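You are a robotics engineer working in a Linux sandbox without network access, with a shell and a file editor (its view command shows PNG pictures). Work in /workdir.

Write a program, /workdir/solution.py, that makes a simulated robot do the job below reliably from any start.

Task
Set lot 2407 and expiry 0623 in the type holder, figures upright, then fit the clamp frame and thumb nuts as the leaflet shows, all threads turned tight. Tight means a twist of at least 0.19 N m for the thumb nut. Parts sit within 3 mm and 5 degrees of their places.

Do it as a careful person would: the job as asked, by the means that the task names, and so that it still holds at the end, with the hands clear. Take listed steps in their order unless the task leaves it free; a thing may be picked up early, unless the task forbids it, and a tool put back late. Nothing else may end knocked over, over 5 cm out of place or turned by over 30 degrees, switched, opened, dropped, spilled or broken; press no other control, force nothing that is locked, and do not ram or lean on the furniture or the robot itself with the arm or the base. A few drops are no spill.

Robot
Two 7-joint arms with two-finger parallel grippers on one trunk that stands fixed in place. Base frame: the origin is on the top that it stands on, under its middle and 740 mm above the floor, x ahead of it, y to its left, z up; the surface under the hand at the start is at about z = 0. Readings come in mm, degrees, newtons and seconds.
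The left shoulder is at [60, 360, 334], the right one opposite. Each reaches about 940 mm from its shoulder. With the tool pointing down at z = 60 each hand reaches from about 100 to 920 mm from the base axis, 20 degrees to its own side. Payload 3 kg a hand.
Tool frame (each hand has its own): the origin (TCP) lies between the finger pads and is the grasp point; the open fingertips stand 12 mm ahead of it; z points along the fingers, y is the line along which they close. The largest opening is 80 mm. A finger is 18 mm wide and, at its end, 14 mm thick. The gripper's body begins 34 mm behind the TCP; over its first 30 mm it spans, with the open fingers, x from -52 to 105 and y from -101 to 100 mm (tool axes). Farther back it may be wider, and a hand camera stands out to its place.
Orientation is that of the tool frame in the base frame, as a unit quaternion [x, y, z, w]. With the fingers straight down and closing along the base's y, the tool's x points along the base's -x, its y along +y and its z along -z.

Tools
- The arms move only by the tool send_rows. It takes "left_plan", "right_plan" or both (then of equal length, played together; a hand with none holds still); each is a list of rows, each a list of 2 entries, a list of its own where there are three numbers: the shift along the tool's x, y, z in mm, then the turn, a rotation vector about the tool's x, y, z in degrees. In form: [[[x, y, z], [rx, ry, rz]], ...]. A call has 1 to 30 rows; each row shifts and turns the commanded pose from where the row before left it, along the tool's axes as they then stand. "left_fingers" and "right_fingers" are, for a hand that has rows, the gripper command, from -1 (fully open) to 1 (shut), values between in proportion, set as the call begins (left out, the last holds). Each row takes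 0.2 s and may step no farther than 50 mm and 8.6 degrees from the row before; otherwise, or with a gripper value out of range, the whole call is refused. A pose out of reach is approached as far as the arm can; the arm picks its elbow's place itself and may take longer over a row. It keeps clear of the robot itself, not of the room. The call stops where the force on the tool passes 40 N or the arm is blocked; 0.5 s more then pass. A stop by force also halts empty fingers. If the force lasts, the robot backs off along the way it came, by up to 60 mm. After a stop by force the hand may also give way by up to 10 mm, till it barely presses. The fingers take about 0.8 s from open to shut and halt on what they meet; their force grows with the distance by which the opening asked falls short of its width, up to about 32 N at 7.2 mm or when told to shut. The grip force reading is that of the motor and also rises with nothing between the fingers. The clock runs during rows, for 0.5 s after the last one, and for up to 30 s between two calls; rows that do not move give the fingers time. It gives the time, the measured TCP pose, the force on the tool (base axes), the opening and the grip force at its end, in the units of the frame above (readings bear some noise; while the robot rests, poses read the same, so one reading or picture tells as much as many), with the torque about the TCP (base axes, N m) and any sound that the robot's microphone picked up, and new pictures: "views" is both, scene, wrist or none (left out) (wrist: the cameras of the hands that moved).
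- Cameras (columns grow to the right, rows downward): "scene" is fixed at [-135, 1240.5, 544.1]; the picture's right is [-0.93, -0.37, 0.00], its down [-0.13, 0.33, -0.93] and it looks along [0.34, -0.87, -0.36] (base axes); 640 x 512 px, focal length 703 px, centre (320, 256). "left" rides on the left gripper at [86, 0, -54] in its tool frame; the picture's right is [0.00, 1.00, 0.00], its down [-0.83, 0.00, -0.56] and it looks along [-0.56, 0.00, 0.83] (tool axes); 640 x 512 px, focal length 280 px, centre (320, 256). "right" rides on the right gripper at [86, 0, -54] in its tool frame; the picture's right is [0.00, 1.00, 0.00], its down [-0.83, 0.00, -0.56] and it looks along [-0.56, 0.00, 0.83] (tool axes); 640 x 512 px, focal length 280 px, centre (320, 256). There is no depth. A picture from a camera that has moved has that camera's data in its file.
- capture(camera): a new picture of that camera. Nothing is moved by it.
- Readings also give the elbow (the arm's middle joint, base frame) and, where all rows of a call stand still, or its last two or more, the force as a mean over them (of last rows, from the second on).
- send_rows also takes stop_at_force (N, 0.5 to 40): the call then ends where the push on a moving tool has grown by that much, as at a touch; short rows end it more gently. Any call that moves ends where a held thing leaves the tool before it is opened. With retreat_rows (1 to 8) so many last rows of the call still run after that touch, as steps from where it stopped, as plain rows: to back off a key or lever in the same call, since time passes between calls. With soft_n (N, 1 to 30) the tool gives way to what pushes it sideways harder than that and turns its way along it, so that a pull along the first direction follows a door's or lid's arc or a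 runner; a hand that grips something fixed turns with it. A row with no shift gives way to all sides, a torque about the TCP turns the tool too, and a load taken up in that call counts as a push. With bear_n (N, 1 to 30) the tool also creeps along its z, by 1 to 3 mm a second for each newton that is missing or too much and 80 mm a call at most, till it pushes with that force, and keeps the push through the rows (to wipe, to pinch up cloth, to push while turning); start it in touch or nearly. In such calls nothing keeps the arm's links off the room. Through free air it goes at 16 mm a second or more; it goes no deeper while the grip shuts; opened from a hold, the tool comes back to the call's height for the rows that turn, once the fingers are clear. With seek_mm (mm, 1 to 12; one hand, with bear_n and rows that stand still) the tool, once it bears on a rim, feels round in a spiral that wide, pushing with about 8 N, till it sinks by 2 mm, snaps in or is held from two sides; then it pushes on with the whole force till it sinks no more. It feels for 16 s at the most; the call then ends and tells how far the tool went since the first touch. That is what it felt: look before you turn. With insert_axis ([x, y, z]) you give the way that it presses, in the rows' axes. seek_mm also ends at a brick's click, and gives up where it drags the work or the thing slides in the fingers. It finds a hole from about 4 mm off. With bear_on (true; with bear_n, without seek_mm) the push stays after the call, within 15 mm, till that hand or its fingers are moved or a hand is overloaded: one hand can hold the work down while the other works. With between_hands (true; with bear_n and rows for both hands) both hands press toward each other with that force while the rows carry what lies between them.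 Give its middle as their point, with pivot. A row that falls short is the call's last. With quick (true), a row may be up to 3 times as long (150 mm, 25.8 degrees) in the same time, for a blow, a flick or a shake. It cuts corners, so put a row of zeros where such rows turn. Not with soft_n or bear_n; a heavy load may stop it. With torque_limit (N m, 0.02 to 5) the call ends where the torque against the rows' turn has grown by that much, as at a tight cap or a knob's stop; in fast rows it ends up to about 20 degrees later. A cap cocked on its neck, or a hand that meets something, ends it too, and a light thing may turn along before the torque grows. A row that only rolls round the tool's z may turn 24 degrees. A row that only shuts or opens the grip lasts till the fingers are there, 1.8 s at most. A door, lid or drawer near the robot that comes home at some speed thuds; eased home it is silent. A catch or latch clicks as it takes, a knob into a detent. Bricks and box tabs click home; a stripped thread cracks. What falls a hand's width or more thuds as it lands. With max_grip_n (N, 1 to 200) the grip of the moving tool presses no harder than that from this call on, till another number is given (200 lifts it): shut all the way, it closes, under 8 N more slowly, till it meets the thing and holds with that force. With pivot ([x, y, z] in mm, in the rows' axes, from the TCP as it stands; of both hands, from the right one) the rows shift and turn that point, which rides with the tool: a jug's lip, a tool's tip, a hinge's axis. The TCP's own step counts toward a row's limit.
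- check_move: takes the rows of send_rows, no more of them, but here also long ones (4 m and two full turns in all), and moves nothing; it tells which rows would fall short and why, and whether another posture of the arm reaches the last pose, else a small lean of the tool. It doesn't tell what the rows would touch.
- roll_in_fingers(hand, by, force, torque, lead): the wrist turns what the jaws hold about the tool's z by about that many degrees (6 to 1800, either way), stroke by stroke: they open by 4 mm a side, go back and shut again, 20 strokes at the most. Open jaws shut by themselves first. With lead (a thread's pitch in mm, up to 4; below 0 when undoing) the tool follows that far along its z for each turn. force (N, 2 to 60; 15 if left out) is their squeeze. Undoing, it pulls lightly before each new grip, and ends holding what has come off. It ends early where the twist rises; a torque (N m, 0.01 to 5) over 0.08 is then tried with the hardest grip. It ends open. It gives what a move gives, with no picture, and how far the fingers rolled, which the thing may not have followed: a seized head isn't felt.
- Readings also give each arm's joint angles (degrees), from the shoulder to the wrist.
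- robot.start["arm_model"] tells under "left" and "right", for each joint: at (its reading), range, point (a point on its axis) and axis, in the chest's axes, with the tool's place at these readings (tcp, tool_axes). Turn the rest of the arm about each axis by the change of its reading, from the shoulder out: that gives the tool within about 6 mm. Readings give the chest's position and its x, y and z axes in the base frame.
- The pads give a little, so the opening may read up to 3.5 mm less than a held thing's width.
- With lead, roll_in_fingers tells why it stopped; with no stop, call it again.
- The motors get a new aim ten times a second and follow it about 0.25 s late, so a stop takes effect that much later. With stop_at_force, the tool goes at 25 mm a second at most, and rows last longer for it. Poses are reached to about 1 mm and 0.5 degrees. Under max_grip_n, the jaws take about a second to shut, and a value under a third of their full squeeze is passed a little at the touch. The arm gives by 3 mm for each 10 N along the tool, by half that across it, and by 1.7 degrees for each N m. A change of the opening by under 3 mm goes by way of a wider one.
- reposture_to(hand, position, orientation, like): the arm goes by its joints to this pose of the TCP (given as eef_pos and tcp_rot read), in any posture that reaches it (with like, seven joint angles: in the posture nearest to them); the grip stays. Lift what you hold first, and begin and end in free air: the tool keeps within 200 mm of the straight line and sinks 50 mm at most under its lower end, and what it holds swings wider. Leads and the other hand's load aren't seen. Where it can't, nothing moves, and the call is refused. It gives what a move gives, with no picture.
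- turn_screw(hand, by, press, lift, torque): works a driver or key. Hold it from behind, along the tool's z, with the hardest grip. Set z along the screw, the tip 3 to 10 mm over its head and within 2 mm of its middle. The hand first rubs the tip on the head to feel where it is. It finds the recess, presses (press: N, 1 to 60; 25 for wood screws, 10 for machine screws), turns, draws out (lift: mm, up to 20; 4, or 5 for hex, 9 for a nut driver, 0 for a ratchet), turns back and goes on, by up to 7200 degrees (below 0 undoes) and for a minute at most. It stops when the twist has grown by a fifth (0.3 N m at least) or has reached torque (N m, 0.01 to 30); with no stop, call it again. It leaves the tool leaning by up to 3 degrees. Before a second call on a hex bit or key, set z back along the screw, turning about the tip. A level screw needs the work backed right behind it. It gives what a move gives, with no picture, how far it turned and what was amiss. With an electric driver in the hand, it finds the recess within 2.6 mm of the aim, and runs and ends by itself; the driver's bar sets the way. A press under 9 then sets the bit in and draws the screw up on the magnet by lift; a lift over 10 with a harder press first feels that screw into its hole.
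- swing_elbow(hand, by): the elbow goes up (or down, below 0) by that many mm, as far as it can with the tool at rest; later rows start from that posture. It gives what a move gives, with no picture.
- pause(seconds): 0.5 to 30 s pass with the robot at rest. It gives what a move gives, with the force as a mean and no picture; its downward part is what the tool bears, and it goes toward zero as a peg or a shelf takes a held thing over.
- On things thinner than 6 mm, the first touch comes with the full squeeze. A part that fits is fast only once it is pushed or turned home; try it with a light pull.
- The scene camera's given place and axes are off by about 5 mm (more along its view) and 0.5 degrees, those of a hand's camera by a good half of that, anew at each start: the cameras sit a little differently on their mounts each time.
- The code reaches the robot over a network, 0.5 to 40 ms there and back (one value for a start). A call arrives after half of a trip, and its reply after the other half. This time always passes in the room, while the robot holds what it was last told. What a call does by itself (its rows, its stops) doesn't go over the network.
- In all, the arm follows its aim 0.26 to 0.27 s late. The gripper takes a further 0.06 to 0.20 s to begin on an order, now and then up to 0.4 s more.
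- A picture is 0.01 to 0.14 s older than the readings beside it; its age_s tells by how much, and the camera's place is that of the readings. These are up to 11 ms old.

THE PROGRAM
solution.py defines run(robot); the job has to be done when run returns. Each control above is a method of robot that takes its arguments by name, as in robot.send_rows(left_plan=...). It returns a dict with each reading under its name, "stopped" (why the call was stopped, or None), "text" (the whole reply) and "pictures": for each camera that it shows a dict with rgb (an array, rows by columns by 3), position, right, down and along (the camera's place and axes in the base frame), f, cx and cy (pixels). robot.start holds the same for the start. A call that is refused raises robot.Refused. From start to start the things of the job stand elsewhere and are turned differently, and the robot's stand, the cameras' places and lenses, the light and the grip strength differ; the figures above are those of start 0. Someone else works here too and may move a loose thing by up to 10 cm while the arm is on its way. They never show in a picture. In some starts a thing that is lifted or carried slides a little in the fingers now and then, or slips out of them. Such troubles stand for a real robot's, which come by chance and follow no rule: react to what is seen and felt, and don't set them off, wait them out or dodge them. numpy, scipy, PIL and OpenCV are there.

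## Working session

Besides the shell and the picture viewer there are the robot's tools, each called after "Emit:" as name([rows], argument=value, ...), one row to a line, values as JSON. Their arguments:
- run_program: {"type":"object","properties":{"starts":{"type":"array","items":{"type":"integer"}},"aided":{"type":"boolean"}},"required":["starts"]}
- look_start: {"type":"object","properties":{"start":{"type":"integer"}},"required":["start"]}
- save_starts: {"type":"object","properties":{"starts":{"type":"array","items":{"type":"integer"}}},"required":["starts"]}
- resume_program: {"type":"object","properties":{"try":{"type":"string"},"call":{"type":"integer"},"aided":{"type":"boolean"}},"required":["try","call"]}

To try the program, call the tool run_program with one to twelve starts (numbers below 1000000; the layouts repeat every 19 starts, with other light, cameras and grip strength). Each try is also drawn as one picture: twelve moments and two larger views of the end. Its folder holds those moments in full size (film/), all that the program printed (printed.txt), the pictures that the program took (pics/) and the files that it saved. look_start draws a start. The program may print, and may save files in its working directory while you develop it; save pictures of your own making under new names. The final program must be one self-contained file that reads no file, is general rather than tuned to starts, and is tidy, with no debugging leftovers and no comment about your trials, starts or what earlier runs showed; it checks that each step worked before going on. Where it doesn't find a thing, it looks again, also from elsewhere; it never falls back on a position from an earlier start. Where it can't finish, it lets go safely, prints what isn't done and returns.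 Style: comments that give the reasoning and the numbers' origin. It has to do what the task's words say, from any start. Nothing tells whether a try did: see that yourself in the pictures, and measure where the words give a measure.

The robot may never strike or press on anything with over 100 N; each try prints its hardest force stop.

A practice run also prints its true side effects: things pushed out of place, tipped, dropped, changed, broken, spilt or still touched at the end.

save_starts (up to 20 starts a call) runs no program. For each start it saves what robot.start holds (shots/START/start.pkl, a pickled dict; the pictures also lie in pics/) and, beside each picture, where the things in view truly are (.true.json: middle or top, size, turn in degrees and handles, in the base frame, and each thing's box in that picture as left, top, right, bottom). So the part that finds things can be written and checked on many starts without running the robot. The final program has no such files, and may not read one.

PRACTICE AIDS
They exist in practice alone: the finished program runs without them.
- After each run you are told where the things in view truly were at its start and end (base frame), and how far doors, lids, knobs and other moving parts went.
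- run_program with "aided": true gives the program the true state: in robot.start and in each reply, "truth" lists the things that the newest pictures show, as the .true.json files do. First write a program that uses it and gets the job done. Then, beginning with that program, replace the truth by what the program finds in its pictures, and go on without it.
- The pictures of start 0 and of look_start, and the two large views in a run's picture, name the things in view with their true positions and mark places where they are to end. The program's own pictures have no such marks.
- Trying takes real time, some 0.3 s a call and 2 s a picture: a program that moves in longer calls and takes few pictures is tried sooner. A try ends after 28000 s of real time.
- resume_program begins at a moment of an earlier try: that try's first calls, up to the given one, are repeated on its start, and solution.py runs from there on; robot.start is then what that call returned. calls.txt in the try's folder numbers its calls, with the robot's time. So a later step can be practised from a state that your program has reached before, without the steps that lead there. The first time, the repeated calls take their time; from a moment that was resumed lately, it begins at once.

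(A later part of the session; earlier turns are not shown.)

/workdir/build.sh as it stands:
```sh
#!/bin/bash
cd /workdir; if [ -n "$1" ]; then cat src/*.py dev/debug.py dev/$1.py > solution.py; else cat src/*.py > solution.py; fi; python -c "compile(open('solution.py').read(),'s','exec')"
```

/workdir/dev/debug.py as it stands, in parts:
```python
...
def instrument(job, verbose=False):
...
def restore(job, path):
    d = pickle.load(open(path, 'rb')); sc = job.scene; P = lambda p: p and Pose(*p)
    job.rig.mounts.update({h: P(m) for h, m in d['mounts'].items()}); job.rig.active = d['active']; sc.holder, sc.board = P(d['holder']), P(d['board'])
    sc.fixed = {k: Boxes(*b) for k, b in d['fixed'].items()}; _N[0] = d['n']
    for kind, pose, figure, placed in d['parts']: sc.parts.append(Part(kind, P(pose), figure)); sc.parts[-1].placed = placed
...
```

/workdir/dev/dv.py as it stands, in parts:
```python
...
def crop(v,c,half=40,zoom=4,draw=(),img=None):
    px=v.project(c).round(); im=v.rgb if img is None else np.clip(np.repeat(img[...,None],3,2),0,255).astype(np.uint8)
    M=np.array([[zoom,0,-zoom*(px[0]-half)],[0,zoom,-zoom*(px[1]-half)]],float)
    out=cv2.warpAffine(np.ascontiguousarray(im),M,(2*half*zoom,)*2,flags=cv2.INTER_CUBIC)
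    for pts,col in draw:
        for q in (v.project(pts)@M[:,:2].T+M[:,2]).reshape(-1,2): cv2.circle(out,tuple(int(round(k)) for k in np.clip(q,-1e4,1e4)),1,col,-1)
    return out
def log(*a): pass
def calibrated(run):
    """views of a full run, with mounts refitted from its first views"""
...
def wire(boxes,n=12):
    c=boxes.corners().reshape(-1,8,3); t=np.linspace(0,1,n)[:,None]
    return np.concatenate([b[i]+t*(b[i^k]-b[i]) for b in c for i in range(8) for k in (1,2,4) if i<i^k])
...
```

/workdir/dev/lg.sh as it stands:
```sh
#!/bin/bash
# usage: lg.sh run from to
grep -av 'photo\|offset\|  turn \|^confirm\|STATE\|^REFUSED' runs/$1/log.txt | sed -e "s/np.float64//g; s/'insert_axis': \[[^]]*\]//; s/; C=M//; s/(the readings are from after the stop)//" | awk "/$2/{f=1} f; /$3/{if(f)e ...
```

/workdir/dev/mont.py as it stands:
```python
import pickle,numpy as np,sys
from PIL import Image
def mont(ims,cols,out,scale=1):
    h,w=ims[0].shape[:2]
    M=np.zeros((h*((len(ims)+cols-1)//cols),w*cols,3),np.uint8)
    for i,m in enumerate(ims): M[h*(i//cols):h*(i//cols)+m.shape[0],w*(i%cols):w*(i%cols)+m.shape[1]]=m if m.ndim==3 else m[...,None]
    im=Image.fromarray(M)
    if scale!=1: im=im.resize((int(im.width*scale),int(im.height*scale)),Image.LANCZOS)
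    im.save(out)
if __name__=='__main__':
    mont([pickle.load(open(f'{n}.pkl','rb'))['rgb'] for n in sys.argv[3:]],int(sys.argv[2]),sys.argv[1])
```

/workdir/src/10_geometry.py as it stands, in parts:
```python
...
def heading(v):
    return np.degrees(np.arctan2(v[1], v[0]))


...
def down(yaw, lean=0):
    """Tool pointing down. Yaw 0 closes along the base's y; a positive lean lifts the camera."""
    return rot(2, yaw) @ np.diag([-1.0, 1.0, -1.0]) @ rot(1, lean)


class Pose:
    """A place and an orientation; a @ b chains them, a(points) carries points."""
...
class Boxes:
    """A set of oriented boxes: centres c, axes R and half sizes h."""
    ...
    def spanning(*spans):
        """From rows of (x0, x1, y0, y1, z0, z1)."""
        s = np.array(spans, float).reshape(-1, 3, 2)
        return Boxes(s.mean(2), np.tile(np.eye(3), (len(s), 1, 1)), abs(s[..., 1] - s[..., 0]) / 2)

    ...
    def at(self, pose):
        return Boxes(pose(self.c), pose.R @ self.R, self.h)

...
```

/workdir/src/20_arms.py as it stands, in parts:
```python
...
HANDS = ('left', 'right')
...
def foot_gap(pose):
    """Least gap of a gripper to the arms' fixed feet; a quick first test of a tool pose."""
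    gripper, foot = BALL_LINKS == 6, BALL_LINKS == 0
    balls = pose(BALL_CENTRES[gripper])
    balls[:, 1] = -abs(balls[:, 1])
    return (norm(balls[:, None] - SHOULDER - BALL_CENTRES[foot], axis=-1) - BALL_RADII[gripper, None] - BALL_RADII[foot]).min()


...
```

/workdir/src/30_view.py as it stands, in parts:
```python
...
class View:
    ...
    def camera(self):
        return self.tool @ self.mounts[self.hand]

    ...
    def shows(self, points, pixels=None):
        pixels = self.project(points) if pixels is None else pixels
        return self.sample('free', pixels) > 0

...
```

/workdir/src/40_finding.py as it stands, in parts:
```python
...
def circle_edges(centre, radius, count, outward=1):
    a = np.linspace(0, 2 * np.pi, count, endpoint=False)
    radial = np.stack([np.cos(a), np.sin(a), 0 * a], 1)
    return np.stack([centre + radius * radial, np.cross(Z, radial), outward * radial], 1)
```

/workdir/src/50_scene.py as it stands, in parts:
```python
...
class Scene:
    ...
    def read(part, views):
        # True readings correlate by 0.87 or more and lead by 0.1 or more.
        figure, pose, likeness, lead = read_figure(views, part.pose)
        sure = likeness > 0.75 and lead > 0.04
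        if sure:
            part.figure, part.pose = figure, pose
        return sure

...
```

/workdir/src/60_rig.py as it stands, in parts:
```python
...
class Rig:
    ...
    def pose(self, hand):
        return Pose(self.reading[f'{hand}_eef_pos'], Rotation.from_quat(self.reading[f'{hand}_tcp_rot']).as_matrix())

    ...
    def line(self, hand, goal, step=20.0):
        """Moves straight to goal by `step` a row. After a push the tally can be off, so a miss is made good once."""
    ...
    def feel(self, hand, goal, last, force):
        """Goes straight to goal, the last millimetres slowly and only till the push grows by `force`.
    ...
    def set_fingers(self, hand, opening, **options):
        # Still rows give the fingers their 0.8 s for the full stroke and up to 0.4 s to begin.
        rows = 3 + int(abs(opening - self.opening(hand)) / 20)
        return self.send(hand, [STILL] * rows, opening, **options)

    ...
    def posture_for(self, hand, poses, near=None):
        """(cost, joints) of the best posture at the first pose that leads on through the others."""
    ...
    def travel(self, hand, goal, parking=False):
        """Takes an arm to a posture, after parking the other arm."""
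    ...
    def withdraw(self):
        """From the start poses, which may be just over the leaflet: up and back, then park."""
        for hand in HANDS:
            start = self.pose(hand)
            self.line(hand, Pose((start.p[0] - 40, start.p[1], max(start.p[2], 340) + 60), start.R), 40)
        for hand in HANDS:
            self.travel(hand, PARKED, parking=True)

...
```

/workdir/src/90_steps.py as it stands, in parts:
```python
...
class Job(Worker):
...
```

```bash
cd /workdir; dev/lg.sh 026_start57 '== the thumb nut at the LOT' 'zzzz' 330 | grep -av "^confirm type\|   turn" | head -70; grep -a "40 N\|passes\|too great" runs/026_start{57,61,62}/log.txt | cut -c1-400
```

```text
== the thumb nut at the LOT end
fit plans 0.5 right [269. -35.  12.] lean 0 2.2 right [ 220. -104.   12.] lean 0
#224 t503.2 send_rows {'stop_at_force': 6} p [268.9 -35.   20.2] F [ 0.1 -0.3  0.1] T [ 0.04 -0.01  0.03] gap 42.6 | stops so far: 1, the hardest at 40 N stopped in row 13 (right hand): the force on the tool changed by as much as was asked; the commanded pose now lies on the row's line, as far along as the tool got
TROUBLE the fingers met something on their way in
== the thumb nut at the LOT end
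fit plans 2.2 right [ 220. -103.   12.] lean 0 0.4 right [269. -35.  12.] lean 0
#235 t527.1 send_rows {'stop_at_force': 6} p [267.2 -34.3  20.4] F [-0.3 -0.3 -0.5] T [0.05 0.   0.  ] gap 41.8 | stops so far: 1, the hardest at 40 N stopped in row 13 (right hand): the force on the tool changed by as much as was asked; the commanded pose now lies on the row's line, as far along as the tool got
TROUBLE the fingers met something on their way in
== the thumb nut at the LOT end
fit plans 2.2 right [ 220. -103.   12.] lean 0 0.4 right [269. -35.  12.] lean 0
#246 t552.7 send_rows {'stop_at_force': 6} p [269.6 -34.1  20.5] F [-0.4 -0.9  0.8] T [-0.01  0.02 -0.02] gap 41.9 | stops so far: 1, the hardest at 40 N stopped in row 13 (right hand): the force on the tool changed by as much as was asked; the commanded pose now lies on the row's line, as far along as the tool got
TROUBLE the fingers met something on their way in
== the thumb nut at the LOT end
fit plans 2.2 right [ 220. -104.   12.] lean 0 0.4 right [269. -35.  12.] lean 0
#257 t580.4 send_rows {'stop_at_force': 6} p [269.1 -34.4  20.3] F [-0.5 -0.2  0.3] T [ 0.   -0.03  0.01] gap 42.2 | stops so far: 1, the hardest at 40 N stopped in row 13 (right hand): the force on the tool changed by as much as was asked; the commanded pose now lies on the row's line, as far along as the tool got
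TROUBLE the fingers met something on their way in
== the thumb nut at the LOT end
fit plans 2.2 right [ 220. -103.   12.] lean 0 0.4 right [269. -35.  12.] lean 0
#268 t602.9 send_rows {'stop_at_force': 6} p [269.3 -34.2  20.6] F [ 0.3 -0.6  0. ] T [ 0.02  0.04 -0.01] gap 41.9 | stops so far: 1, the hardest at 40 N stopped in row 13 (right hand): the force on the tool changed by as much as was asked; the commanded pose now lies on the row's line, as far along as the tool got
TROUBLE the fingers met something on their way in
== the thumb nut at the LOT end
fit plans 2.3 right [ 220. -103.   12.] lean 0 0.5 right [269. -35.  12.] lean 0
gripped 25.7 23.6 [-0.2   0.01  0.5 ]
in hand [0.8 0.8] [ 0.42 -0.05 -0.12] 25.7
#323 t763.2 send_rows {'torque_limit': 0.15, 'right_fingers': 1.0} p [259.7 268.1  56.1] F [-0.6 -1.4  0.6] T [-0.05 -0.03 -0.08] gap 24.6 | stops so far: 1, the hardest at 40 N stopped in row 6 (right hand): the torque grew by the amount asked
#325 t768.6 send_rows {'torque_limit': 0.4, 'right_fingers': 1.0} p [260.5 268.   55.7] F [ 0.9  2.6 -1. ] T [ 0.08 -0.01 -0.11] gap 24.6 | stops so far: 1, the hardest at 40 N stopped in row 9 (right hand): the torque grew by the amount asked
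#329 t777.2 send_rows {'torque_limit': 0.24, 'right_fingers': 1.0} p [259.7 267.6  55. ] F [0.1 1.1 0.1] T [0.19 0.01 0.11] gap 24.9 | stops so far: 1, the hardest at 40 N stopped in row 6 (right hand): the torque grew by the amount asked
   tight after 2293.7192502103617
sits nut None 0.94 [-0.03  0.06 -0.16] [-0.08 -0.08 -0.  ] 0.2
== the thumb nut at the EXP end
fit plans 1.1 left [ 220. -103.   12.] lean 0
gripped 25.9 24.3 [ 0.95 -0.67 -0.4 ]
in hand [0.7 0.7] [ 0.14 -0.12  0.08] 25.9
#382 t931.5 send_rows {'torque_limit': 0.15, 'left_fingers': 1.0} p [258.9  31.7  57.2] F [-1.6  1.   0.8] T [0.11 0.   0.01] gap 25.8 | stops so far: 1, the hardest at 40 N stopped in row 4 (left hand): the torque grew by the amount asked
#384 t935.3 send_rows {'torque_limit': 0.4, 'left_fingers': 1.0} p [260.3  32.3  55.9] F [-0.8 -0.6  0.7] T [ 0.    0.06 -0.17] gap 24.6 | stops so far: 1, the hardest at 40 N stopped in row 5 (left hand): the torque grew by the amount asked
#388 t944.6 send_rows {'torque_limit': 0.24, 'left_fingers': 1.0} p [258.4  31.6  56.6] F [-0.8  1.7  1.3] T [ 0.05 -0.11  0.11] gap 24.9 | stops so far: 1, the hardest at 40 N stopped in row 7 (left hand): the torque grew by the amount asked
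   tight after 2253.9680512821255
sits nut None 0.71 [ 0.02 -0.02  0.14] [ 0.13  0.2  -0.  ] 0.2
UNDONE []
cpu 101.339141016
runs/026_start57/log.txt:#191 t436.8 send_rows {'seek_mm': 2.5, 'bear_n': 8, 'insert_axis': [-4.882017359352581e-06, -2.3648236240242027e-05, 0.9999999997084635]} p [259.9  77.7  44.7] F [ 0.9  0.3 -1.1] T [-0.02 -0.05 -0.02] gap 15.4 | the left tool went since the first touch: [0.1, 0.3, 0.2] stops so far: 1, the hardest at 40 N stopped in row 6 (left hand): the force on the tool passed its limit
runs/026_start57/log.txt:line missed [ 0.86 -2.09 -3.  ] ] right joints allow a turn about the tool's z of: [350.0, -50.0] chest position: [0.0, 0.0, 333.9] chest axes: [[1.0, 0.0, 0.0], [0.0, 1.0, 0.0], [0.0, 0.0, 1.0]] stops so far: 1, the hardest at 40 N
runs/026_start57/log.txt:#224 t503.2 send_rows {'stop_at_force': 6} p [268.9 -35.   20.2] F [ 0.1 -0.3  0.1] T [ 0.04 -0.01  0.03] gap 42.6 | stops so far: 1, the hardest at 40 N stopped in row 13 (right hand): the force on the tool changed by as much as was asked; the commanded pose now lies on the row's line, as far along as the tool got
runs/026_start57/log.txt:#235 t527.1 send_rows {'stop_at_force': 6} p [267.2 -34.3  20.4] F [-0.3 -0.3 -0.5] T [0.05 0.   0.  ] gap 41.8 | stops so far: 1, the hardest at 40 N stopped in row 13 (right hand): the force on the tool changed by as much as was asked; the commanded pose now lies on the row's line, as far along as the tool got
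runs/026_start57/log.txt:#246 t552.7 send_rows {'stop_at_force': 6} p [269.6 -34.1  20.5] F [-0.4 -0.9  0.8] T [-0.01  0.02 -0.02] gap 41.9 | stops so far: 1, the hardest at 40 N stopped in row 13 (right hand): the force on the tool changed by as much as was asked; the commanded pose now lies on the row's line, as far along as the tool got
runs/026_start57/log.txt:#257 t580.4 send_rows {'stop_at_force': 6} p [269.1 -34.4  20.3] F [-0.5 -0.2  0.3] T [ 0.   -0.03  0.01] gap 42.2 | stops so far: 1, the hardest at 40 N stopped in row 13 (right hand): the force on the tool changed by as much as was asked; the commanded pose now lies on the row's line, as far along as the tool got
runs/026_start57/log.txt:#268 t602.9 send_rows {'stop_at_force': 6} p [269.3 -34.2  20.6] F [ 0.3 -0.6  0. ] T [ 0.02  0.04 -0.01] gap 41.9 | stops so far: 1, the hardest at 40 N stopped in row 13 (right hand): the force on the tool changed by as much as was asked; the commanded pose now lies on the row's line, as far along as the tool got
runs/026_start57/log.txt:#323 t763.2 send_rows {'torque_limit': 0.15, 'right_fingers': 1.0} p [259.7 268.1  56.1] F [-0.6 -1.4  0.6] T [-0.05 -0.03 -0.08] gap 24.6 | stops so far: 1, the hardest at 40 N stopped in row 6 (right hand): the torque grew by the amount asked; C=M
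runs/026_start57/log.txt:#325 t768.6 send_rows {'torque_limit': 0.4, 'right_fingers': 1.0} p [260.5 268.   55.7] F [ 0.9  2.6 -1. ] T [ 0.08 -0.01 -0.11] gap 24.6 | stops so far: 1, the hardest at 40 N stopped in row 9 (right hand): the torque grew by the amount asked; C=M
runs/026_start57/log.txt:#329 t777.2 send_rows {'torque_limit': 0.24, 'right_fingers': 1.0} p [259.7 267.6  55. ] F [0.1 1.1 0.1] T [0.19 0.01 0.11] gap 24.9 | stops so far: 1, the hardest at 40 N stopped in row 6 (right hand): the torque grew by the amount asked; C=M
runs/026_start57/log.txt:#382 t931.5 send_rows {'torque_limit': 0.15, 'left_fingers': 1.0} p [258.9  31.7  57.2] F [-1.6  1.   0.8] T [0.11 0.   0.01] gap 25.8 | stops so far: 1, the hardest at 40 N stopped in row 4 (left hand): the torque grew by the amount asked; C=M
runs/026_start57/log.txt:#384 t935.3 send_rows {'torque_limit': 0.4, 'left_fingers': 1.0} p [260.3  32.3  55.9] F [-0.8 -0.6  0.7] T [ 0.    0.06 -0.17] gap 24.6 | stops so far: 1, the hardest at 40 N stopped in row 5 (left hand): the torque grew by the amount asked; C=M
runs/026_start57/log.txt:#388 t944.6 send_rows {'torque_limit': 0.24, 'left_fingers': 1.0} p [258.4  31.6  56.6] F [-0.8  1.7  1.3] T [ 0.05 -0.11  0.11] gap 24.9 | stops so far: 1, the hardest at 40 N stopped in row 7 (left hand): the torque grew by the amount asked; C=M
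runs/026_start61/log.txt:#224 t475.3 send_rows {'torque_limit': 0.15, 'left_fingers': 1.0} p [260.2  67.9  58.5] F [ 0.  -0.5 -0.6] T [-0.01  0.01  0.03] gap 25.3 | stops so far: 1, the hardest at 40 N stopped in row 1 (left hand): the force on the tool passed its limit at 40 N (the readings are from after the stop); C=M
runs/026_start61/log.txt:#254 t572.4 send_rows {'torque_limit': 0.15, 'left_fingers': 1.0} p [260.1  68.   56.4] F [0.1 0.4 0.5] T [-0.02  0.01  0.06] gap 24.7 | stops so far: 1, the hardest at 40 N stopped in row 4 (left hand): the torque grew by the amount asked; C=M
runs/026_start61/log.txt:#256 t576.5 send_rows {'torque_limit': 0.4, 'left_fingers': 1.0} p [259.7  67.7  56. ] F [-0.3 -0.8  0.4] T [-0.12 -0.12 -0.14] gap 24.7 | stops so far: 1, the hardest at 40 N stopped in row 7 (left hand): the torque grew by the amount asked; C=M
runs/026_start61/log.txt:#258 t581.3 send_rows {'torque_limit': 0.4, 'left_fingers': 1.0} p [260.1  67.8  55.9] F [ 0.4 -0.2  0.4] T [ 0.06 -0.08 -0.05] gap 24.8 | stops so far: 1, the hardest at 40 N stopped in row 8 (left hand): the torque grew by the amount asked; C=M
runs/026_start61/log.txt:#260 t584.1 send_rows {'torque_limit': 0.24, 'left_fingers': 1.0} p [260.3  68.2  55.4] F [ 0.  -0.4  0.1] T [-0.17 -0.15  0.08] gap 25.0 | stops so far: 1, the hardest at 40 N stopped in row 3 (left hand): the torque grew by the amount asked; C=M
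runs/026_start61/log.txt:#315 t740.5 send_rows {'torque_limit': 0.15, 'right_fingers': 1.0} p [ 260.3 -169.1   56.4] F [-1.9  1.   2. ] T [-0.06 -0.08  0.07] gap 24.6 | stops so far: 1, the hardest at 40 N stopped in row 4 (right hand): the torque grew by the amount asked; C=M
runs/026_start61/log.txt:#317 t744.8 send_rows {'torque_limit': 0.4, 'right_fingers': 1.0} p [ 259.9 -168.5   56. ] F [-1.1 -0.5  2.1] T [ 0.07  0.07 -0.17] gap 24.6 | stops so far: 1, the hardest at 40 N stopped in row 7 (right hand): the torque grew by the amount asked; C=M
runs/026_start61/log.txt:#319 t749.7 send_rows {'torque_limit': 0.4, 'right_fingers': 1.0} p [ 260.  -168.3   55.6] F [ 0.2 -0.9  0.8] T [ 0.06  0.15 -0.19] gap 25.0 | stops so far: 1, the hardest at 40 N stopped in row 9 (right hand): the torque grew by the amount asked; C=M
runs/026_start61/log.txt:#321 t752.4 send_rows {'torque_limit': 0.24, 'right_fingers': 1.0} p [ 260.1 -167.9   55.7] F [ 0.3 -0.2  1.4] T [ 0.02 -0.23  0.14] gap 24.7 | stops so far: 1, the hardest at 40 N stopped in row 3 (right hand): the torque grew by the amount asked; C=M
runs/026_start62/log.txt:#106 t231.9 send_rows {'seek_mm': 2.5, 'bear_n': 8, 'insert_axis': [-6.432007994690123e-06, -2.093192990889722e-05, 0.9999999997602419]} p [259.7  15.3  44.8] F [-0.2 -0.6  0.6] T [ 0.01  0.03 -0.04] gap 15.4 | the right tool went since the first touch: [-0.4, 2.3, -12.0] stops so far: 1, the hardest at 40 N stopped in row 6 (right hand): the force on the tool passed its l
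runs/026_start62/log.txt:#176 t376.0 send_rows {'seek_mm': 2.5, 'bear_n': 8, 'insert_axis': [-0.25881683456025295, -5.651479466756708e-05, 0.9659264169460783]} p [259.7 -70.8  52.5] F [-0.6  0.4  0.7] T [0.   0.03 0.02] gap 15.2 | the right tool went since the first touch: [-1.1, -1.9, -11.9] stops so far: 1, the hardest at 40 N stopped in row 6 (right hand): it sank and bears again, or is held fr
runs/026_start62/log.txt:#177 t381.5 send_rows {'seek_mm': 4.5, 'bear_n': 8, 'insert_axis': [-0.25881683456025295, -5.651479466756708e-05, 0.9659264169460783]} p [260.5 -70.3  52.2] F [-1.  -0.9  0.8] T [-0.02  0.   -0.05] gap 15.2 | the right tool went since the first touch: [0.6, 0.4, -0.3] stops so far: 1, the hardest at 40 N stopped in row 6 (right hand): it sank and bears again, or is held fr
runs/026_start62/log.txt:#255 t576.1 send_rows {'torque_limit': 0.15, 'right_fingers': 1.0} p [259.4 117.6  57.1] F [ 1.  -0.4  0.1] T [-0.01 -0.02 -0.05] gap 24.6 | stops so far: 1, the hardest at 40 N stopped in row 4 (right hand): the torque grew by the amount asked; C=M
runs/026_start62/log.txt:#261 t589.2 send_rows {'torque_limit': 0.24, 'right_fingers': 1.0} p [260.2 118.1  56.4] F [-0.3 -1.1  1.9] T [ 0.06  0.09 -0.02] gap 25.0 | stops so far: 1, the hardest at 40 N stopped in row 3 (right hand): the torque grew by the amount asked; C=M
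runs/026_start62/log.txt:#314 t741.4 send_rows {'torque_limit': 0.15, 'left_fingers': 1.0} p [ 260.2 -118.1   59.7] F [1.1 0.2 0.3] T [-0.12  0.04 -0.02] gap 24.7 | stops so far: 1, the hardest at 40 N stopped in row 4 (left hand): the torque grew by the amount asked; C=M
runs/026_start62/log.txt:#316 t745.6 send_rows {'torque_limit': 0.4, 'left_fingers': 1.0} p [ 260.1 -118.5   57.3] F [ 0.7 -0.1 -0.9] T [ 0.02  0.   -0.18] gap 25.0 | stops so far: 1, the hardest at 40 N stopped in row 7 (left hand): the torque grew by the amount asked; C=M
runs/026_start62/log.txt:#320 t753.8 send_rows {'torque_limit': 0.24, 'left_fingers': 1.0} p [ 259.9 -118.1   55.8] F [ 0.7 -1.   0.6] T [-0.01  0.    0.07] gap 25.1 | stops so far: 1, the hardest at 40 N stopped in row 3 (left hand): the torque grew by the amount asked; C=M
```

```bash
cd /workdir; cat > dev/probe.py <<'E'
def run(robot):
    job = Job(robot); instrument(job); restore(job, '/workdir/runs/026_start63/state_before2.pkl'); rig = job.rig; rig.active = None
    job.withdraw()
    for hand in HANDS:
      for lean in (0, 15, -15, 25, -25):
        for yaw in range(-180, 180, 15):
            tool = Pose((210, -318, 55.5), down(yaw, lean))
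            f = rig.posture_for(hand, [tool])
            if f: log('model', hand, lean, yaw, round(f[0], 1), round(foot_gap(tool)), f[1].round())
    for yaw0 in (20, 200):
        top = Pose((210, -318, 100), down(yaw0)); f = rig.posture_for('left', [top])
        if not f: continue
        rig.travel('left', f[1]); rig.set_fingers('left', 35)
        for lean in (0, 15, -15):
          for yaw in range(yaw0 - 70, yaw0 + 71, 5):
            poses = [rig.pose('left'), Pose((210, -318, 100), down(yaw0, lean)), Pose((210, -318, 55.5), down(yaw0, lean)), Pose((210, -318, 55.5), down(yaw, lean))]
            rows = [rig.rows(a, b, 4000, 360)[0] for a, b in zip(poses, poses[1:])]
            t = robot.check_move(left_plan=rows)['text']
            log(lean, yaw, round(foot_gap(poses[-1])), t[:200].replace('\n', ' '))
E
./build.sh probe
cat > /tmp/v.py <<'E'
import sys; sys.path.insert(0,'/workdir/dev')
from dv import *
import re
V,H,n=calibrated('026_start57')
L=open('/workdir/runs/026_start57/log.txt').read()
i=L.index('== the thumb nut at the LOT'); 
ids=[int(m[1]) for m in re.finditer(r'photo (\d+) .*\n.*confirm nut.*\n(?:#\d+ t|gripped)',L[i:])]
print(ids)
for k in ids: print(k,V[k].tool.p,round(heading(-V[k].tool.R[:,0])),V[k].opening)
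cv2.imwrite('/tmp/o.png',np.hstack([V[k].rgb for k in (ids[0],ids[5])])[...,::-1])
E
python /tmp/v.py
```

```text
[46, 49, 52, 55, 58, 61, 64]
46 [269.  -35.1  70.7] -165 42.6
49 [269.5 -34.7  69.8] 0 41.8
52 [268.7 -34.6  70.6] 15 41.9
55 [269.  -34.8  70.1] 180 42.2
58 [269.  -34.6  70.5] 30 41.9
61 [269.1 -34.7  70.7] -150 42.1
64 [ 220.2 -102.9   70.8] -60 41.8
```

Emit:
run_program(starts=[63], aided=true)

```text
start 63: the program ran to its end; ended at 16 s after 102 calls; force stops 0; side effects: none; picture: runs/027_start63/film.png
truly, at the start (base frame, mm): figure two type middle [280.0, 229.0, 14.0], turned -52.0 degrees; figure four type middle [329.0, 176.0, 14.0], turned -134.0 degrees; figure zero type middle [394.0, -270.0, 14.0], turned -35.0 degrees; figure seven type middle [329.0, -325.0, 14.0], turned 113.0 degrees; figure zero type middle [305.0, -189.0, 14.0], turned 8.0 degrees; figure six type middle [267.0, -60.0, 7.0], turned -33.0 degrees; figure two type middle [126.0, 193.0, 14.0], turned 177.0 degrees; figure three type middle [263.0, -157.0, 14.0], turned -39.0 degrees; blue clamp frame middle [283.0, -498.0, 18.0], turned -71.0 degrees; thumb nut middle [128.0, -258.0, 9.0], turned -4.0 degrees; thumb nut middle [284.0, -250.0, 9.0], turned -102.0 degrees; code leaflet middle [545.0, -175.0, 133.0], turned -91.0 degrees; figure one type middle [364.0, -5.0, 22.0], turned -85.0 degrees; frame rest middle [283.0, -498.0, 7.0], turned -71.0 degrees; type board middle [340.0, -23.0, 7.0], turned -85.0 degrees; figure eight type middle [322.0, -105.0, 22.0], turned -85.0 degrees
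truly, at the end (base frame, mm): figure two type middle [280.0, 229.0, 14.0], turned -52.0 degrees; figure zero type middle [394.0, -270.0, 14.0], turned -35.0 degrees; figure six type middle [267.0, -60.0, 7.0], turned -33.0 degrees; figure two type middle [126.0, 193.0, 14.0], turned 177.0 degrees; blue clamp frame middle [283.0, -498.0, 18.0], turned -71.0 degrees; thumb nut middle [128.0, -258.0, 9.0], turned -4.0 degrees; frame rest middle [283.0, -498.0, 7.0], turned -71.0 degrees; figure five type middle [314.0, -9.0, 22.0], turned -85.0 degrees; type board middle [340.0, -23.0, 7.0], turned -85.0 degrees; code leaflet middle [545.0, -175.0, 133.0], turned -91.0 degrees; figure one type middle [364.0, -5.0, 22.0], turned -85.0 degrees
```

View /tmp/o.png

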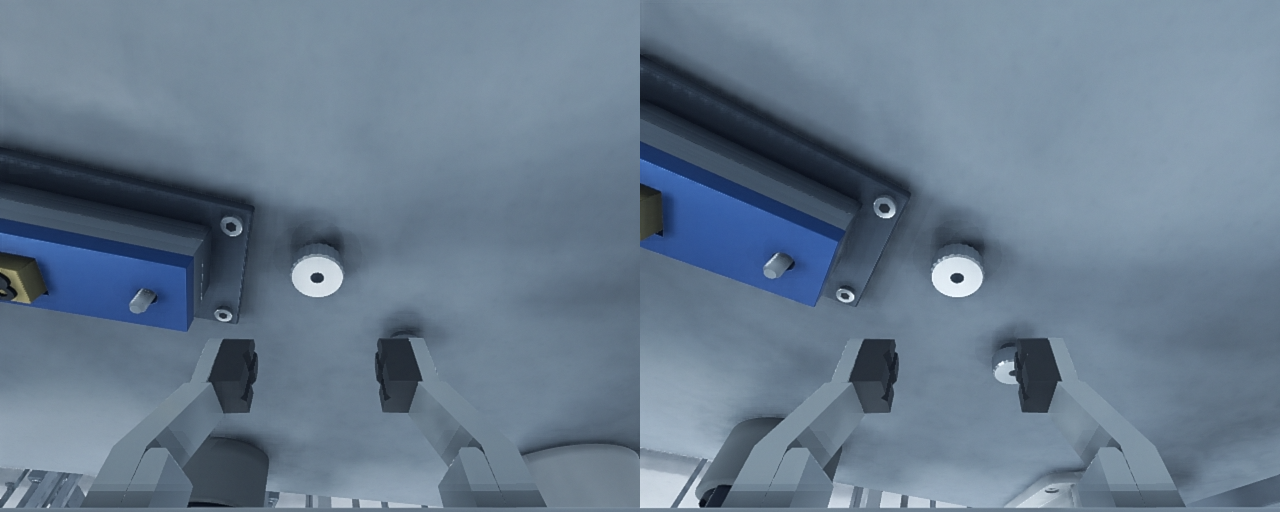

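```bash
cd /workdir; cat > /tmp/v.py <<'E'
import sys; sys.path.insert(0,'/workdir/dev')
from dv import *
V,H,n=calibrated('026_start57')
ims=[]
for k in (46,49,52,58):
    v=V[k]; c=H((0,-118,48))
    ring=lambda z,r=3: circle_edges(H((0,-118,z)),r,14)[:,0]
    ims.append(crop(v,c,22,8,[(ring(40),(0,255,0)),(ring(48),(255,0,0)),(ring(54),(255,255,0))]))
cv2.imwrite('/tmp/o.png',np.hstack(ims)[...,::-1])
E
python /tmp/v.py; grep -a model runs/027_start63/log.txt | cut -c1-100; grep -av "model\|^#" runs/027_start63/log.txt | cut -c1-190 | awk 'NR%2==1' | head -50
```

```text
model left 0 -180 6.6 35 [ 59.  50.  22.  90. -24.  45. -89.]
model left 0 -165 6.6 35 [ 60.  49.  20.  90. -22.  45. -75.]
model left 0 -150 6.6 35 [ 59.  50.  22.  90. -24.  45. -59.]
model left 0 -135 6.6 36 [ 60.  49.  20.  90. -22.  45. -45.]
model left 0 165 6.6 35 [  60.   49.   20.   90.  -22.   45. -105.]
model left 15 -30 15.1 28 [ 56.  56.  26.  78. -13.  61.  51.]
model left 15 60 17.9 26 [  24.   73.   62.   95.  -70.   47. -191.]
model left -15 -180 0.3 50 [  51.   54.   30.   86.  -12.   50. -101.]
model left -15 -165 0.2 50 [ 50.  52.  29.  91. -11.  43. -87.]
model left -15 -150 0.3 50 [ 51.  50.  27.  94. -10.  37. -73.]
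model left -15 -135 0.3 50 [ 50.  49.  28.  98. -14.  31. -55.]
model left -15 -120 7.4 32 [ 53.  47.  24. 100. -14.  26. -39.]
model left -15 150 10.2 31 [  56.   56.   26.   78.  -13.   61. -129.]
model left -15 165 0.3 49 [  53.   55.   29.   82.  -13.   56. -115.]
model left 25 -30 5.2 34 [55. 62. 28. 67. -8. 73. 47.]
model left 25 60 7.2 33 [ 73.  43.   5. 102.  41.  21.  99.]
model left -25 -180 0.2 60 [  49.   57.   31.   83.   -3.   54. -109.]
model left -25 -165 0.2 61 [ 45.  55.  34.  90.  -4.  44. -95.]
model left -25 -150 0.2 60 [ 43.  53.  35.  96.  -5.  34. -81.]
model left -25 -135 0.2 59 [ 45.  51.  33. 101.  -4.  24. -67.]
model left -25 -120 0.8 42 [ 46.  49.  31. 105.  -9.  15. -47.]
model left -25 150 1.0 40 [  55.   62.   28.   67.   -8.   73. -133.]
model left -25 165 0.2 58 [  52.   59.   30.   75.   -5.   64. -121.]
model right 0 -180 9.0 35 [  9.   6.  24. 170. 146.  -5.  67.]
model right 0 -165 9.0 35 [  9.   6.  24. 170. 146.  -5.  51.]
model right 0 -150 9.0 35 [  9.   6.  24. 170. 146.  -5.  37.]
model right 0 -135 9.0 36 [  9.   6.  24. 170. 146.  -5.  21.]
model right 0 165 9.0 35 [  9.   6.  24. 170. 146.  -5.  81.]
model right 15 -30 16.5 28 [-47.  26.  62. 163. 140. -20. -97.]
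model right 15 60 18.8 26 [  13.   18.   27.  163.  139.  -20. -159.]
model right -15 -180 2.0 50 [  41.   21.  -41.  161. -142.  -23.  -37.]
model right -15 -165 2.1 50 [-22.  23.  48. 160. 141. -24.  49.]
model right -15 -150 2.0 50 [-12.  22.  42. 161. 141. -23.  39.]
model right -15 -135 1.8 50 [  0.  20.  35. 161. 141. -22.  29.]
model right -15 -120 8.6 32 [ 13.  18.  27. 163. 139. -20.  21.]
model right -15 150 11.4 31 [  16.   17.  -25.  163. -140.  -20.  -19.]
model right -15 165 1.8 49 [  29.   19.  -33.  161. -142.  -22.  -27.]
model right 25 -30 8.3 34 [   4.   25.  -14.  155. -149.  -28. -191.]
model right 25 60 10.1 33 [  20.   25.   21.  156.  144.  -29. -163.]
model right -25 -180 4.9 60 [  29.   27.  -25.  152. -155.  -31.  -21.]
model right -25 -165 5.4 61 [ -9.  28.  29. 151. 158. -31.  27.]
model right -25 -150 4.9 60 [  2.  27.  25. 152. 155. -31.  21.]
model right -25 -135 4.0 59 [ 10.  27.  24. 154. 150. -31.  19.]
model right -25 -120 3.8 42 [ 20.  25.  21. 156. 144. -29.  17.]
model right -25 150 3.9 40 [   8.   25.  -19.  156. -145.  -29.  -15.]
model right -25 165 4.0 58 [  20.   26.  -24.  154. -149.  -31.  -19.]
REFUSED reposture_to [ 39.   1.  13. 122.  -9.  57. -37.] [ 56.  45.  25.  91. -24.  49. -69.] reposture_to was refused: it found no way there; nothing moved
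REFUSED reposture_to [ 51.  35.  23.  98. -21.  51. -60.] [ 56.  45.  25.  91. -24.  49. -69.] reposture_to was refused: it found no way there; nothing moved
0 130 -6 left hand would fall short: row 3 (row 3: the arm would meet the robot's body; short by 0.0 mm and 57.0 degrees; no clear posture reaches the last pose from here)
0 140 4 left hand would fall short: row 3 (row 3: the arm would meet the robot's body; short by 0.0 mm and 48.0 degrees; no clear posture reaches the last pose from here; it does with the to
0 150 16 left hand would fall short: row 3 (row 3: the arm would meet the robot's body; short by 0.0 mm and 38.0 degrees; no clear posture reaches the last pose from here; it does with the t
0 160 29 left hand would fall short: row 3 (row 3: the arm would meet the robot's body; short by 0.0 mm and 28.0 degrees; another posture of the arm reaches the last pose)
0 170 36 left hand would fall short: row 3 (row 3: the arm would meet the robot's body; short by 1.0 mm and 18.0 degrees; no clear posture reaches the last pose from here; it does with the t
0 180 35 left hand would fall short: row 3 (row 3: the arm would meet the robot's body; short by 1.0 mm and 7.0 degrees; no clear posture reaches the last pose from here; it does with the to
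0 190 35 every row is in reach
0 200 35 every row is in reach
0 210 35 left hand would fall short: row 3 (row 3: the arm would meet the robot's body; short by 1.0 mm and 10.0 degrees; no clear posture reaches the last pose from here; it does with the t
0 220 35 left hand would fall short: row 3 (row 3: the arm would meet the robot's body; short by 1.0 mm and 20.0 degrees; no clear posture reaches the last pose from here; it does with the t
0 230 30 left hand would fall short: row 3 (row 3: the arm would meet the robot's body; short by 1.0 mm and 29.0 degrees; another posture of the arm reaches the last pose)
0 240 18 left hand would fall short: row 3 (row 3: the arm would meet the robot's body; short by 1.0 mm and 40.0 degrees; no clear posture reaches the last pose from here; it does with the t
0 250 6 left hand would fall short: row 3 (row 3: the arm would meet the robot's body; short by 1.0 mm and 50.0 degrees; no clear posture reaches the last pose from here; it does with the to
0 260 -5 left hand would fall short: row 3 (row 3: the arm would meet the robot's body; short by 1.0 mm and 60.0 degrees; no clear posture reaches the last pose from here)
0 270 -12 left hand would fall short: row 3 (row 3: the arm would meet the robot's body; short by 1.0 mm and 70.0 degrees; no clear posture reaches the last pose from here)
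15 135 -13 left hand would fall short: row 1, 2, 3 (row 1: the arm would meet the robot's body; short by 1.0 mm and 14.0 degrees; no clear posture reaches the last pose from here)
15 145 -4 left hand would fall short: row 1, 2, 3 (row 1: the arm would meet the robot's body; short by 1.0 mm and 14.0 degrees; no clear posture reaches the last pose from here)
15 155 7 left hand would fall short: row 1, 2, 3 (row 1: the arm would meet the robot's body; short by 1.0 mm and 14.0 degrees; no clear posture reaches the last pose from here; it does with
15 165 19 left hand would fall short: row 1, 2, 3 (row 1: the arm would meet the robot's body; short by 1.0 mm and 14.0 degrees; no clear posture reaches the last pose from here; it does wit
15 175 21 left hand would fall short: row 1, 2, 3 (row 1: the arm would meet the robot's body; short by 1.0 mm and 14.0 degrees; no clear posture reaches the last pose from here; it does wit
15 185 20 left hand would fall short: row 1, 2, 3 (row 1: the arm would meet the robot's body; short by 1.0 mm and 14.0 degrees; no clear posture reaches the last pose from here; it does wit
15 195 19 left hand would fall short: row 1, 2, 3 (row 1: the arm would meet the robot's body; short by 1.0 mm and 14.0 degrees; no clear posture reaches the last pose from here; it does wit
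15 205 19 left hand would fall short: row 1, 2, 3 (row 1: the arm would meet the robot's body; short by 1.0 mm and 14.0 degrees; no clear posture reaches the last pose from here; it does wit
15 215 21 left hand would fall short: row 1, 2, 3 (row 1: the arm would meet the robot's body; short by 1.0 mm and 14.0 degrees; no clear posture reaches the last pose from here; it does wit
15 225 21 left hand would fall short: row 1, 2, 3 (row 1: the arm would meet the robot's body; short by 1.0 mm and 14.0 degrees; no clear posture reaches the last pose from here; it does wit
15 235 8 left hand would fall short: row 1, 2, 3 (row 1: the arm would meet the robot's body; short by 1.0 mm and 14.0 degrees; no clear posture reaches the last pose from here; it does with
15 245 -3 left hand would fall short: row 1, 2, 3 (row 1: the arm would meet the robot's body; short by 1.0 mm and 14.0 degrees; no clear posture reaches the last pose from here)
15 255 -12 left hand would fall short: row 1, 2, 3 (row 1: the arm would meet the robot's body; short by 1.0 mm and 14.0 degrees; no clear posture reaches the last pose from here)
15 265 -18 left hand would fall short: row 1, 2, 3 (row 1: the arm would meet the robot's body; short by 1.0 mm and 14.0 degrees; no clear posture reaches the last pose from here)
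-15 130 5 left hand would fall short: row 3 (row 3: the arm would meet the robot's body; short by 0.0 mm and 16.0 degrees; no clear posture reaches the last pose from here; it does with the 
-15 140 18 left hand would fall short: row 3 (row 3: the arm would meet the robot's body; short by 0.0 mm and 6.0 degrees; no clear posture reaches the last pose from here; it does with the 
-15 150 31 every row is in reach
-15 160 44 every row is in reach
-15 170 50 every row is in reach
-15 180 50 every row is in reach
-15 190 50 every row is in reach
-15 200 50 every row is in reach
-15 210 50 every row is in reach
-15 220 50 every row is in reach
-15 230 46 every row is in reach
-15 240 32 every row is in reach
-15 250 19 left hand would fall short: row 3 (row 3: the arm would meet the robot's body; short by 0.0 mm and 9.0 degrees; no clear posture reaches the last pose from here; it does with the 
-15 260 7 left hand would fall short: row 3 (row 3: the arm would meet the robot's body; short by 0.0 mm and 20.0 degrees; no clear posture reaches the last pose from here; it does with the 
-15 270 -4 left hand would fall short: row 3 (row 3: the arm would meet the robot's body; short by 0.0 mm and 29.0 degrees; no clear posture reaches the last pose from here)
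```

View /tmp/o.png

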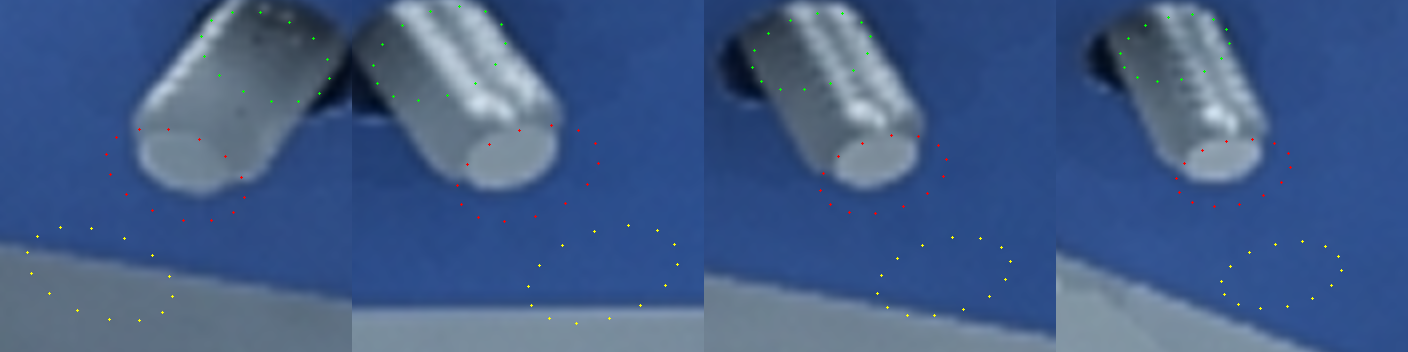

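```bash
cd /workdir; cat > dev/probe.py <<'E'
def run(robot):
    job = Job(robot); instrument(job); restore(job, '/workdir/runs/026_start57/state_survey.pkl'); rig = job.rig; rig.active = None
    job.withdraw(); H = job.scene.holder; stud = H((0, -118, 0)); hand = 'right'
    rig.travel(hand, rig.posture_for(hand, [Pose(stud + (0, -90, 100), down(0))])[1])
    for opening in (42, 26):
      rig.set_fingers(hand, opening)
      for y in (95, 80, 67, 58, 50):
        out = []
        for x in (-38, -26, -12, 0, 12, 26, 38):
            if opening == 26 and x not in (-12, 12): continue
            p = stud + (x, -y, 0)
            rig.line(hand, Pose(p + 45 * Z, down(0)))
            if abs(p[1] + 35) < 50 and abs(p[0] - 269) < 24: low = 14
            met = rig.feel(hand, Pose(p + 13 * Z, down(0)), 24, 2)
            out.append(f'{x}:{rig.pose(hand).p[2]:.1f}{"*" if met else ""}')
            rig.line(hand, Pose(p + 45 * Z, down(0)))
        log('ROW', opening, y, *out)
E
python - <<'E'
s=open('/workdir/dev/probe.py').read()
# use the LOT-side mirror-free stud of a layout whose stud end is clear of parts
s=s.replace("026_start57","026_start62").replace("            if abs(p[1] + 35) < 50 and abs(p[0] - 269) < 24: low = 14\n","")
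open('/workdir/dev/probe.py','w').write(s)
E
./build.sh probe; for r in 026_start62 026_start63 026_start69 025_start58; do echo $r; grep -a -B9 "tight after" runs/$r/log.txt | grep -a "   turn" | cut -c1-120; done
```

```text
026_start62
   turn 120 [260.  117.9  58.9] [2.7, 3.3, 0.1] [-0.04, 0.03, 0.01] 24.8
   turn 120 [260.1 118.5  56.5] [3.4, 1.1, 2.6] [-0.04, 0.02, -0.02] 25.7
   turn 120 [259.8 118.5  55.6] [1.5, 3.2, -0.5] [-0.02, -0.02, 0.07] 25.6
   turn 14 [259.4 117.6  57.1] [1.0, -0.4, 0.1] [-0.01, -0.02, -0.05] 24.6
   turn 48 [260.1 118.   55.5] [-0.6, -1.0, 2.0] [-0.07, 0.04, 0.13] 26.1
   turn 48 [260.2 117.8  55.9] [-0.8, -0.7, -0.3] [0.02, -0.07, 0.16] 25.9
   turn 0 [260.2 118.1  56.4] [-0.3, -1.1, 1.9] [0.06, 0.09, -0.02] 25.0
   turn 120 [ 259.4 -118.4   59.3] [-1.7, -0.8, -0.8] [0.04, 0.01, 0.01] 25.4
   turn 120 [ 259.5 -118.3   59. ] [-2.2, 2.3, -0.3] [-0.05, 0.0, 0.05] 25.4
   turn 11 [ 260.2 -118.1   59.7] [1.1, 0.2, 0.3] [-0.12, 0.04, -0.02] 24.7
   turn 30 [ 260.1 -118.5   57.3] [0.7, -0.1, -0.9] [0.02, 0.0, -0.18] 25.0
   turn 47 [ 260.1 -118.5   56.4] [-1.9, -0.5, 0.9] [0.0, -0.04, 0.17] 26.0
   turn 0 [ 259.9 -118.1   55.8] [0.7, -1.0, 0.6] [-0.01, 0.0, 0.07] 25.1
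026_start63
   turn 120 [210.1 -82.1  57.1] [1.9, -3.9, 0.1] [0.03, -0.01, 0.02] 24.7
   turn 120 [210.2 -82.1  57.4] [0.1, -0.2, -1.2] [0.02, 0.04, 0.0] 26.1
   turn 120 [209.6 -82.4  58.3] [1.2, 1.6, 2.2] [0.02, 0.03, 0.03] 25.6
   turn 16 [209.1 -80.9  55.4] [0.5, -0.3, 0.2] [0.05, -0.13, -0.12] 24.8
   turn 48 [210.1 -82.1  55.6] [1.8, 2.4, 0.9] [0.05, 0.01, 0.12] 26.0
   turn 48 [210.1 -81.9  55.5] [0.5, 0.2, -0.2] [-0.02, 0.08, 0.16] 26.2
   turn 0 [210.1 -82.   55.3] [-0.2, -0.3, 0.3] [-0.08, 0.07, 0.13] 25.3
026_start69
   turn 120 [261.1 167.3  58.6] [2.6, -1.9, 0.4] [0.03, -0.05, -0.04] 24.5
   turn 32 [260.3 168.9  58.9] [0.0, -0.7, 0.4] [-0.13, -0.09, -0.1] 25.3
   turn 29 [260.2 168.1  56.3] [-0.8, -1.1, 0.1] [-0.12, -0.02, -0.22] 24.7
   turn 2 [260.1 167.9  56.1] [1.2, 0.1, 0.1] [-0.02, -0.14, 0.0] 25.4
   turn 1 [260.1 168.   56. ] [0.1, -0.5, 0.4] [0.09, 0.17, 0.03] 25.0
   turn 120 [259.7 -67.4  57.4] [-0.2, 3.8, 0.3] [-0.05, -0.01, 0.02] 25.4
   turn 10 [259.5 -68.2  58.6] [-0.8, -1.9, 0.2] [-0.02, -0.04, -0.11] 24.8
   turn 16 [259.8 -68.1  55.2] [-1.6, 0.7, 0.6] [-0.08, 0.05, -0.23] 24.5
   turn 17 [259.7 -68.1  56.1] [1.0, -1.3, 0.3] [0.09, -0.03, -0.2] 24.8
   turn 2 [259.9 -68.1  55.9] [-0.7, 0.2, 0.5] [-0.13, -0.08, -0.33] 25.4
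025_start58
   turn 120 [259.4  67.9  59.6] [3.4, 2.7, 0.6] [0.02, 0.04, 0.01] 24.8
   turn 120 [259.9  68.1  56.7] [1.1, 1.4, 0.0] [0.01, 0.04, 0.02] 25.7
   turn 47 [259.8  68.   56.5] [0.1, -1.3, 0.7] [-0.04, -0.06, -0.04] 25.5
   turn 16 [259.9  67.9  56.1] [0.1, -1.6, -0.1] [0.0, -0.08, -0.15] 24.7
   turn 48 [260.   67.9  56. ] [-0.9, -0.8, 1.1] [0.02, 0.03, -0.03] 24.9
   turn 16 [259.9  67.9  56. ] [-0.1, -1.4, -0.5] [0.05, -0.12, -0.08] 25.0
   turn 120 [ 259.6 -168.    57.2] [0.8, -0.3, -0.1] [-0.01, -0.01, 0.0] 24.9
   turn 120 [ 259.5 -168.    56.6] [1.5, 4.9, -0.5] [-0.03, 0.02, 0.02] 25.6
   turn 120 [ 259.7 -168.1   56.6] [1.4, -5.8, 0.2] [0.02, 0.02, 0.01] 25.6
   turn 34 [ 259.9 -168.3   57.6] [0.8, -0.5, -0.7] [-0.02, 0.02, -0.04] 24.8
   turn 47 [ 260.2 -167.9   56.3] [4.9, 0.4, 1.7] [0.01, 0.03, 0.19] 24.8
   turn 48 [ 259.9 -168.1   56.4] [1.7, -1.7, -0.2] [0.07, 0.09, -0.01] 24.7
   turn 14 [ 259.9 -168.5   56. ] [0.5, -3.4, -0.2] [0.05, -0.02, 0.02] 24.6
```

Emit:
run_program(starts=[62], aided=true)

```text
start 62: the program crashed; ended at 214 s after 126 calls; force stops 3, the hardest at 46 N; side effects: none; picture: runs/028_start62/film.png
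truly, at the start (base frame, mm): figure two type middle [434.0, 133.0, 14.0], turned -116.0 degrees; figure zero type middle [351.0, -24.0, 14.0], turned -15.0 degrees; figure seven type middle [407.0, -19.0, 14.0], turned -38.0 degrees; figure zero type middle [505.0, 360.0, 14.0], turned 14.0 degrees; figure six type middle [449.0, -2.0, 14.0], turned 151.0 degrees; figure two type middle [300.0, 437.0, 14.0], turned 73.0 degrees; figure three type middle [293.0, 402.0, 14.0], turned 78.0 degrees; blue clamp frame middle [413.0, -237.0, 18.0], turned -90.0 degrees; thumb nut middle [340.0, 46.0, 9.0], turned 49.0 degrees; thumb nut middle [476.0, -260.0, 9.0], turned -79.0 degrees; code leaflet middle [606.0, 6.0, 133.0], turned -87.0 degrees; frame rest middle [413.0, -237.0, 7.0], turned -90.0 degrees; figure one type middle [390.0, 291.0, 22.0], turned -90.0 degrees; figure five type middle [340.0, 291.0, 22.0], turned -90.0 degrees; type board middle [365.0, 275.0, 7.0], turned -90.0 degrees; figure eight type middle [340.0, 195.0, 22.0], turned -90.0 degrees
truly, at the end (base frame, mm): figure two type middle [434.0, 133.0, 14.0], turned -116.0 degrees; figure zero type middle [351.0, -24.0, 14.0], turned -15.0 degrees; figure seven type middle [407.0, -19.0, 14.0], turned -38.0 degrees; figure zero type middle [505.0, 360.0, 14.0], turned 14.0 degrees; figure six type middle [449.0, -2.0, 14.0], turned 151.0 degrees; figure two type middle [300.0, 437.0, 14.0], turned 73.0 degrees; figure three type middle [293.0, 402.0, 14.0], turned 78.0 degrees; blue clamp frame middle [413.0, -237.0, 18.0], turned -90.0 degrees; thumb nut middle [340.0, 46.0, 9.0], turned 49.0 degrees; thumb nut middle [476.0, -260.0, 9.0], turned -79.0 degrees; frame rest middle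 [413.0, -237.0, 7.0], turned -90.0 degrees; figure eight type middle [340.0, 195.0, 22.0], turned -90.0 degrees; code leaflet middle [606.0, 6.0, 133.0], turned -87.0 degrees
Traceback (most recent call last):
  File "solution.py", line 2193, in run
    met = rig.feel(hand, Pose(p + 13 * Z, down(0)), 24, 2)
  File "solution.py", line 1169, in feel
    self.line(hand, goal.shifted(last * unit(way)), 8)
    ~~~~~~~~~^^^^^^^^^^^^^^^^^^^^^^^^^^^^^^^^^^^^^^^^^
  File "solution.py", line 1155, in line
    raise Trouble(stopped)
<run_path>.Trouble: stopped in row 1 (right hand): the force on the tool passed its limit at 46 N (the readings are from after the stop); the commanded pose is now the measured one
```

```bash
cd /workdir; grep -a ROW runs/028_start62/log.txt
```

```text
ROW 42 95 -38:12.7 -26:13.8 -12:13.1 0:14.1 12:13.6 26:13.5 38:13.8
ROW 42 80 -38:13.5 -26:13.4 -12:13.4 0:13.4* 12:13.9 26:12.6 38:13.2
ROW 42 67 -38:20.4* -26:20.4* -12:20.5* 0:19.2* 12:20.4* 26:20.3* 38:20.5*
ROW 42 58 -38:20.3* -26:20.3* -12:20.3* 0:20.1* 12:20.3* 26:20.5* 38:20.8*
```

```bash
cd /workdir; cat > /tmp/v.py <<'E'
import sys; sys.path.insert(0,'/workdir/dev')
from dv import *
V,H,n=calibrated('026_start57')
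ims=[]
top=lambda x0,x1,y0,y1,z: wire(Boxes.spanning((x0,x1,y0,y1,z,z)).at(H),80)
for k,c in ((46,(15,-140,8)),(49,(-35,-140,8)),(52,(-35,-140,8)),(55,(15,-140,8))):
    v=V[k]
    ims.append(crop(v,H(c),45,4,[(top(-52,28,-148,148,8),(255,0,0)),(top(-52,28,-148,148,0),(0,255,0))]))
ims2=[]
for v in V[:n]:
    for c in ((15,140,8),(-40,140,8)):
        if v.shows(H(c)) and norm(v.camera.p-H(c))<190 and len(ims2)<4: ims2.append(crop(v,H(c),45,4,[(top(-52,28,-148,148,8),(255,0,0)),(top(-52,28,-148,148,0),(0,255,0))]))
im=np.vstack([np.hstack(ims),np.hstack((ims2*4)[:4])])
cv2.imwrite('/tmp/o.png',(255*(im[...,::-1]/255.)**0.6).astype(np.uint8))
E
python /tmp/v.py
```

```text
(no output)
```

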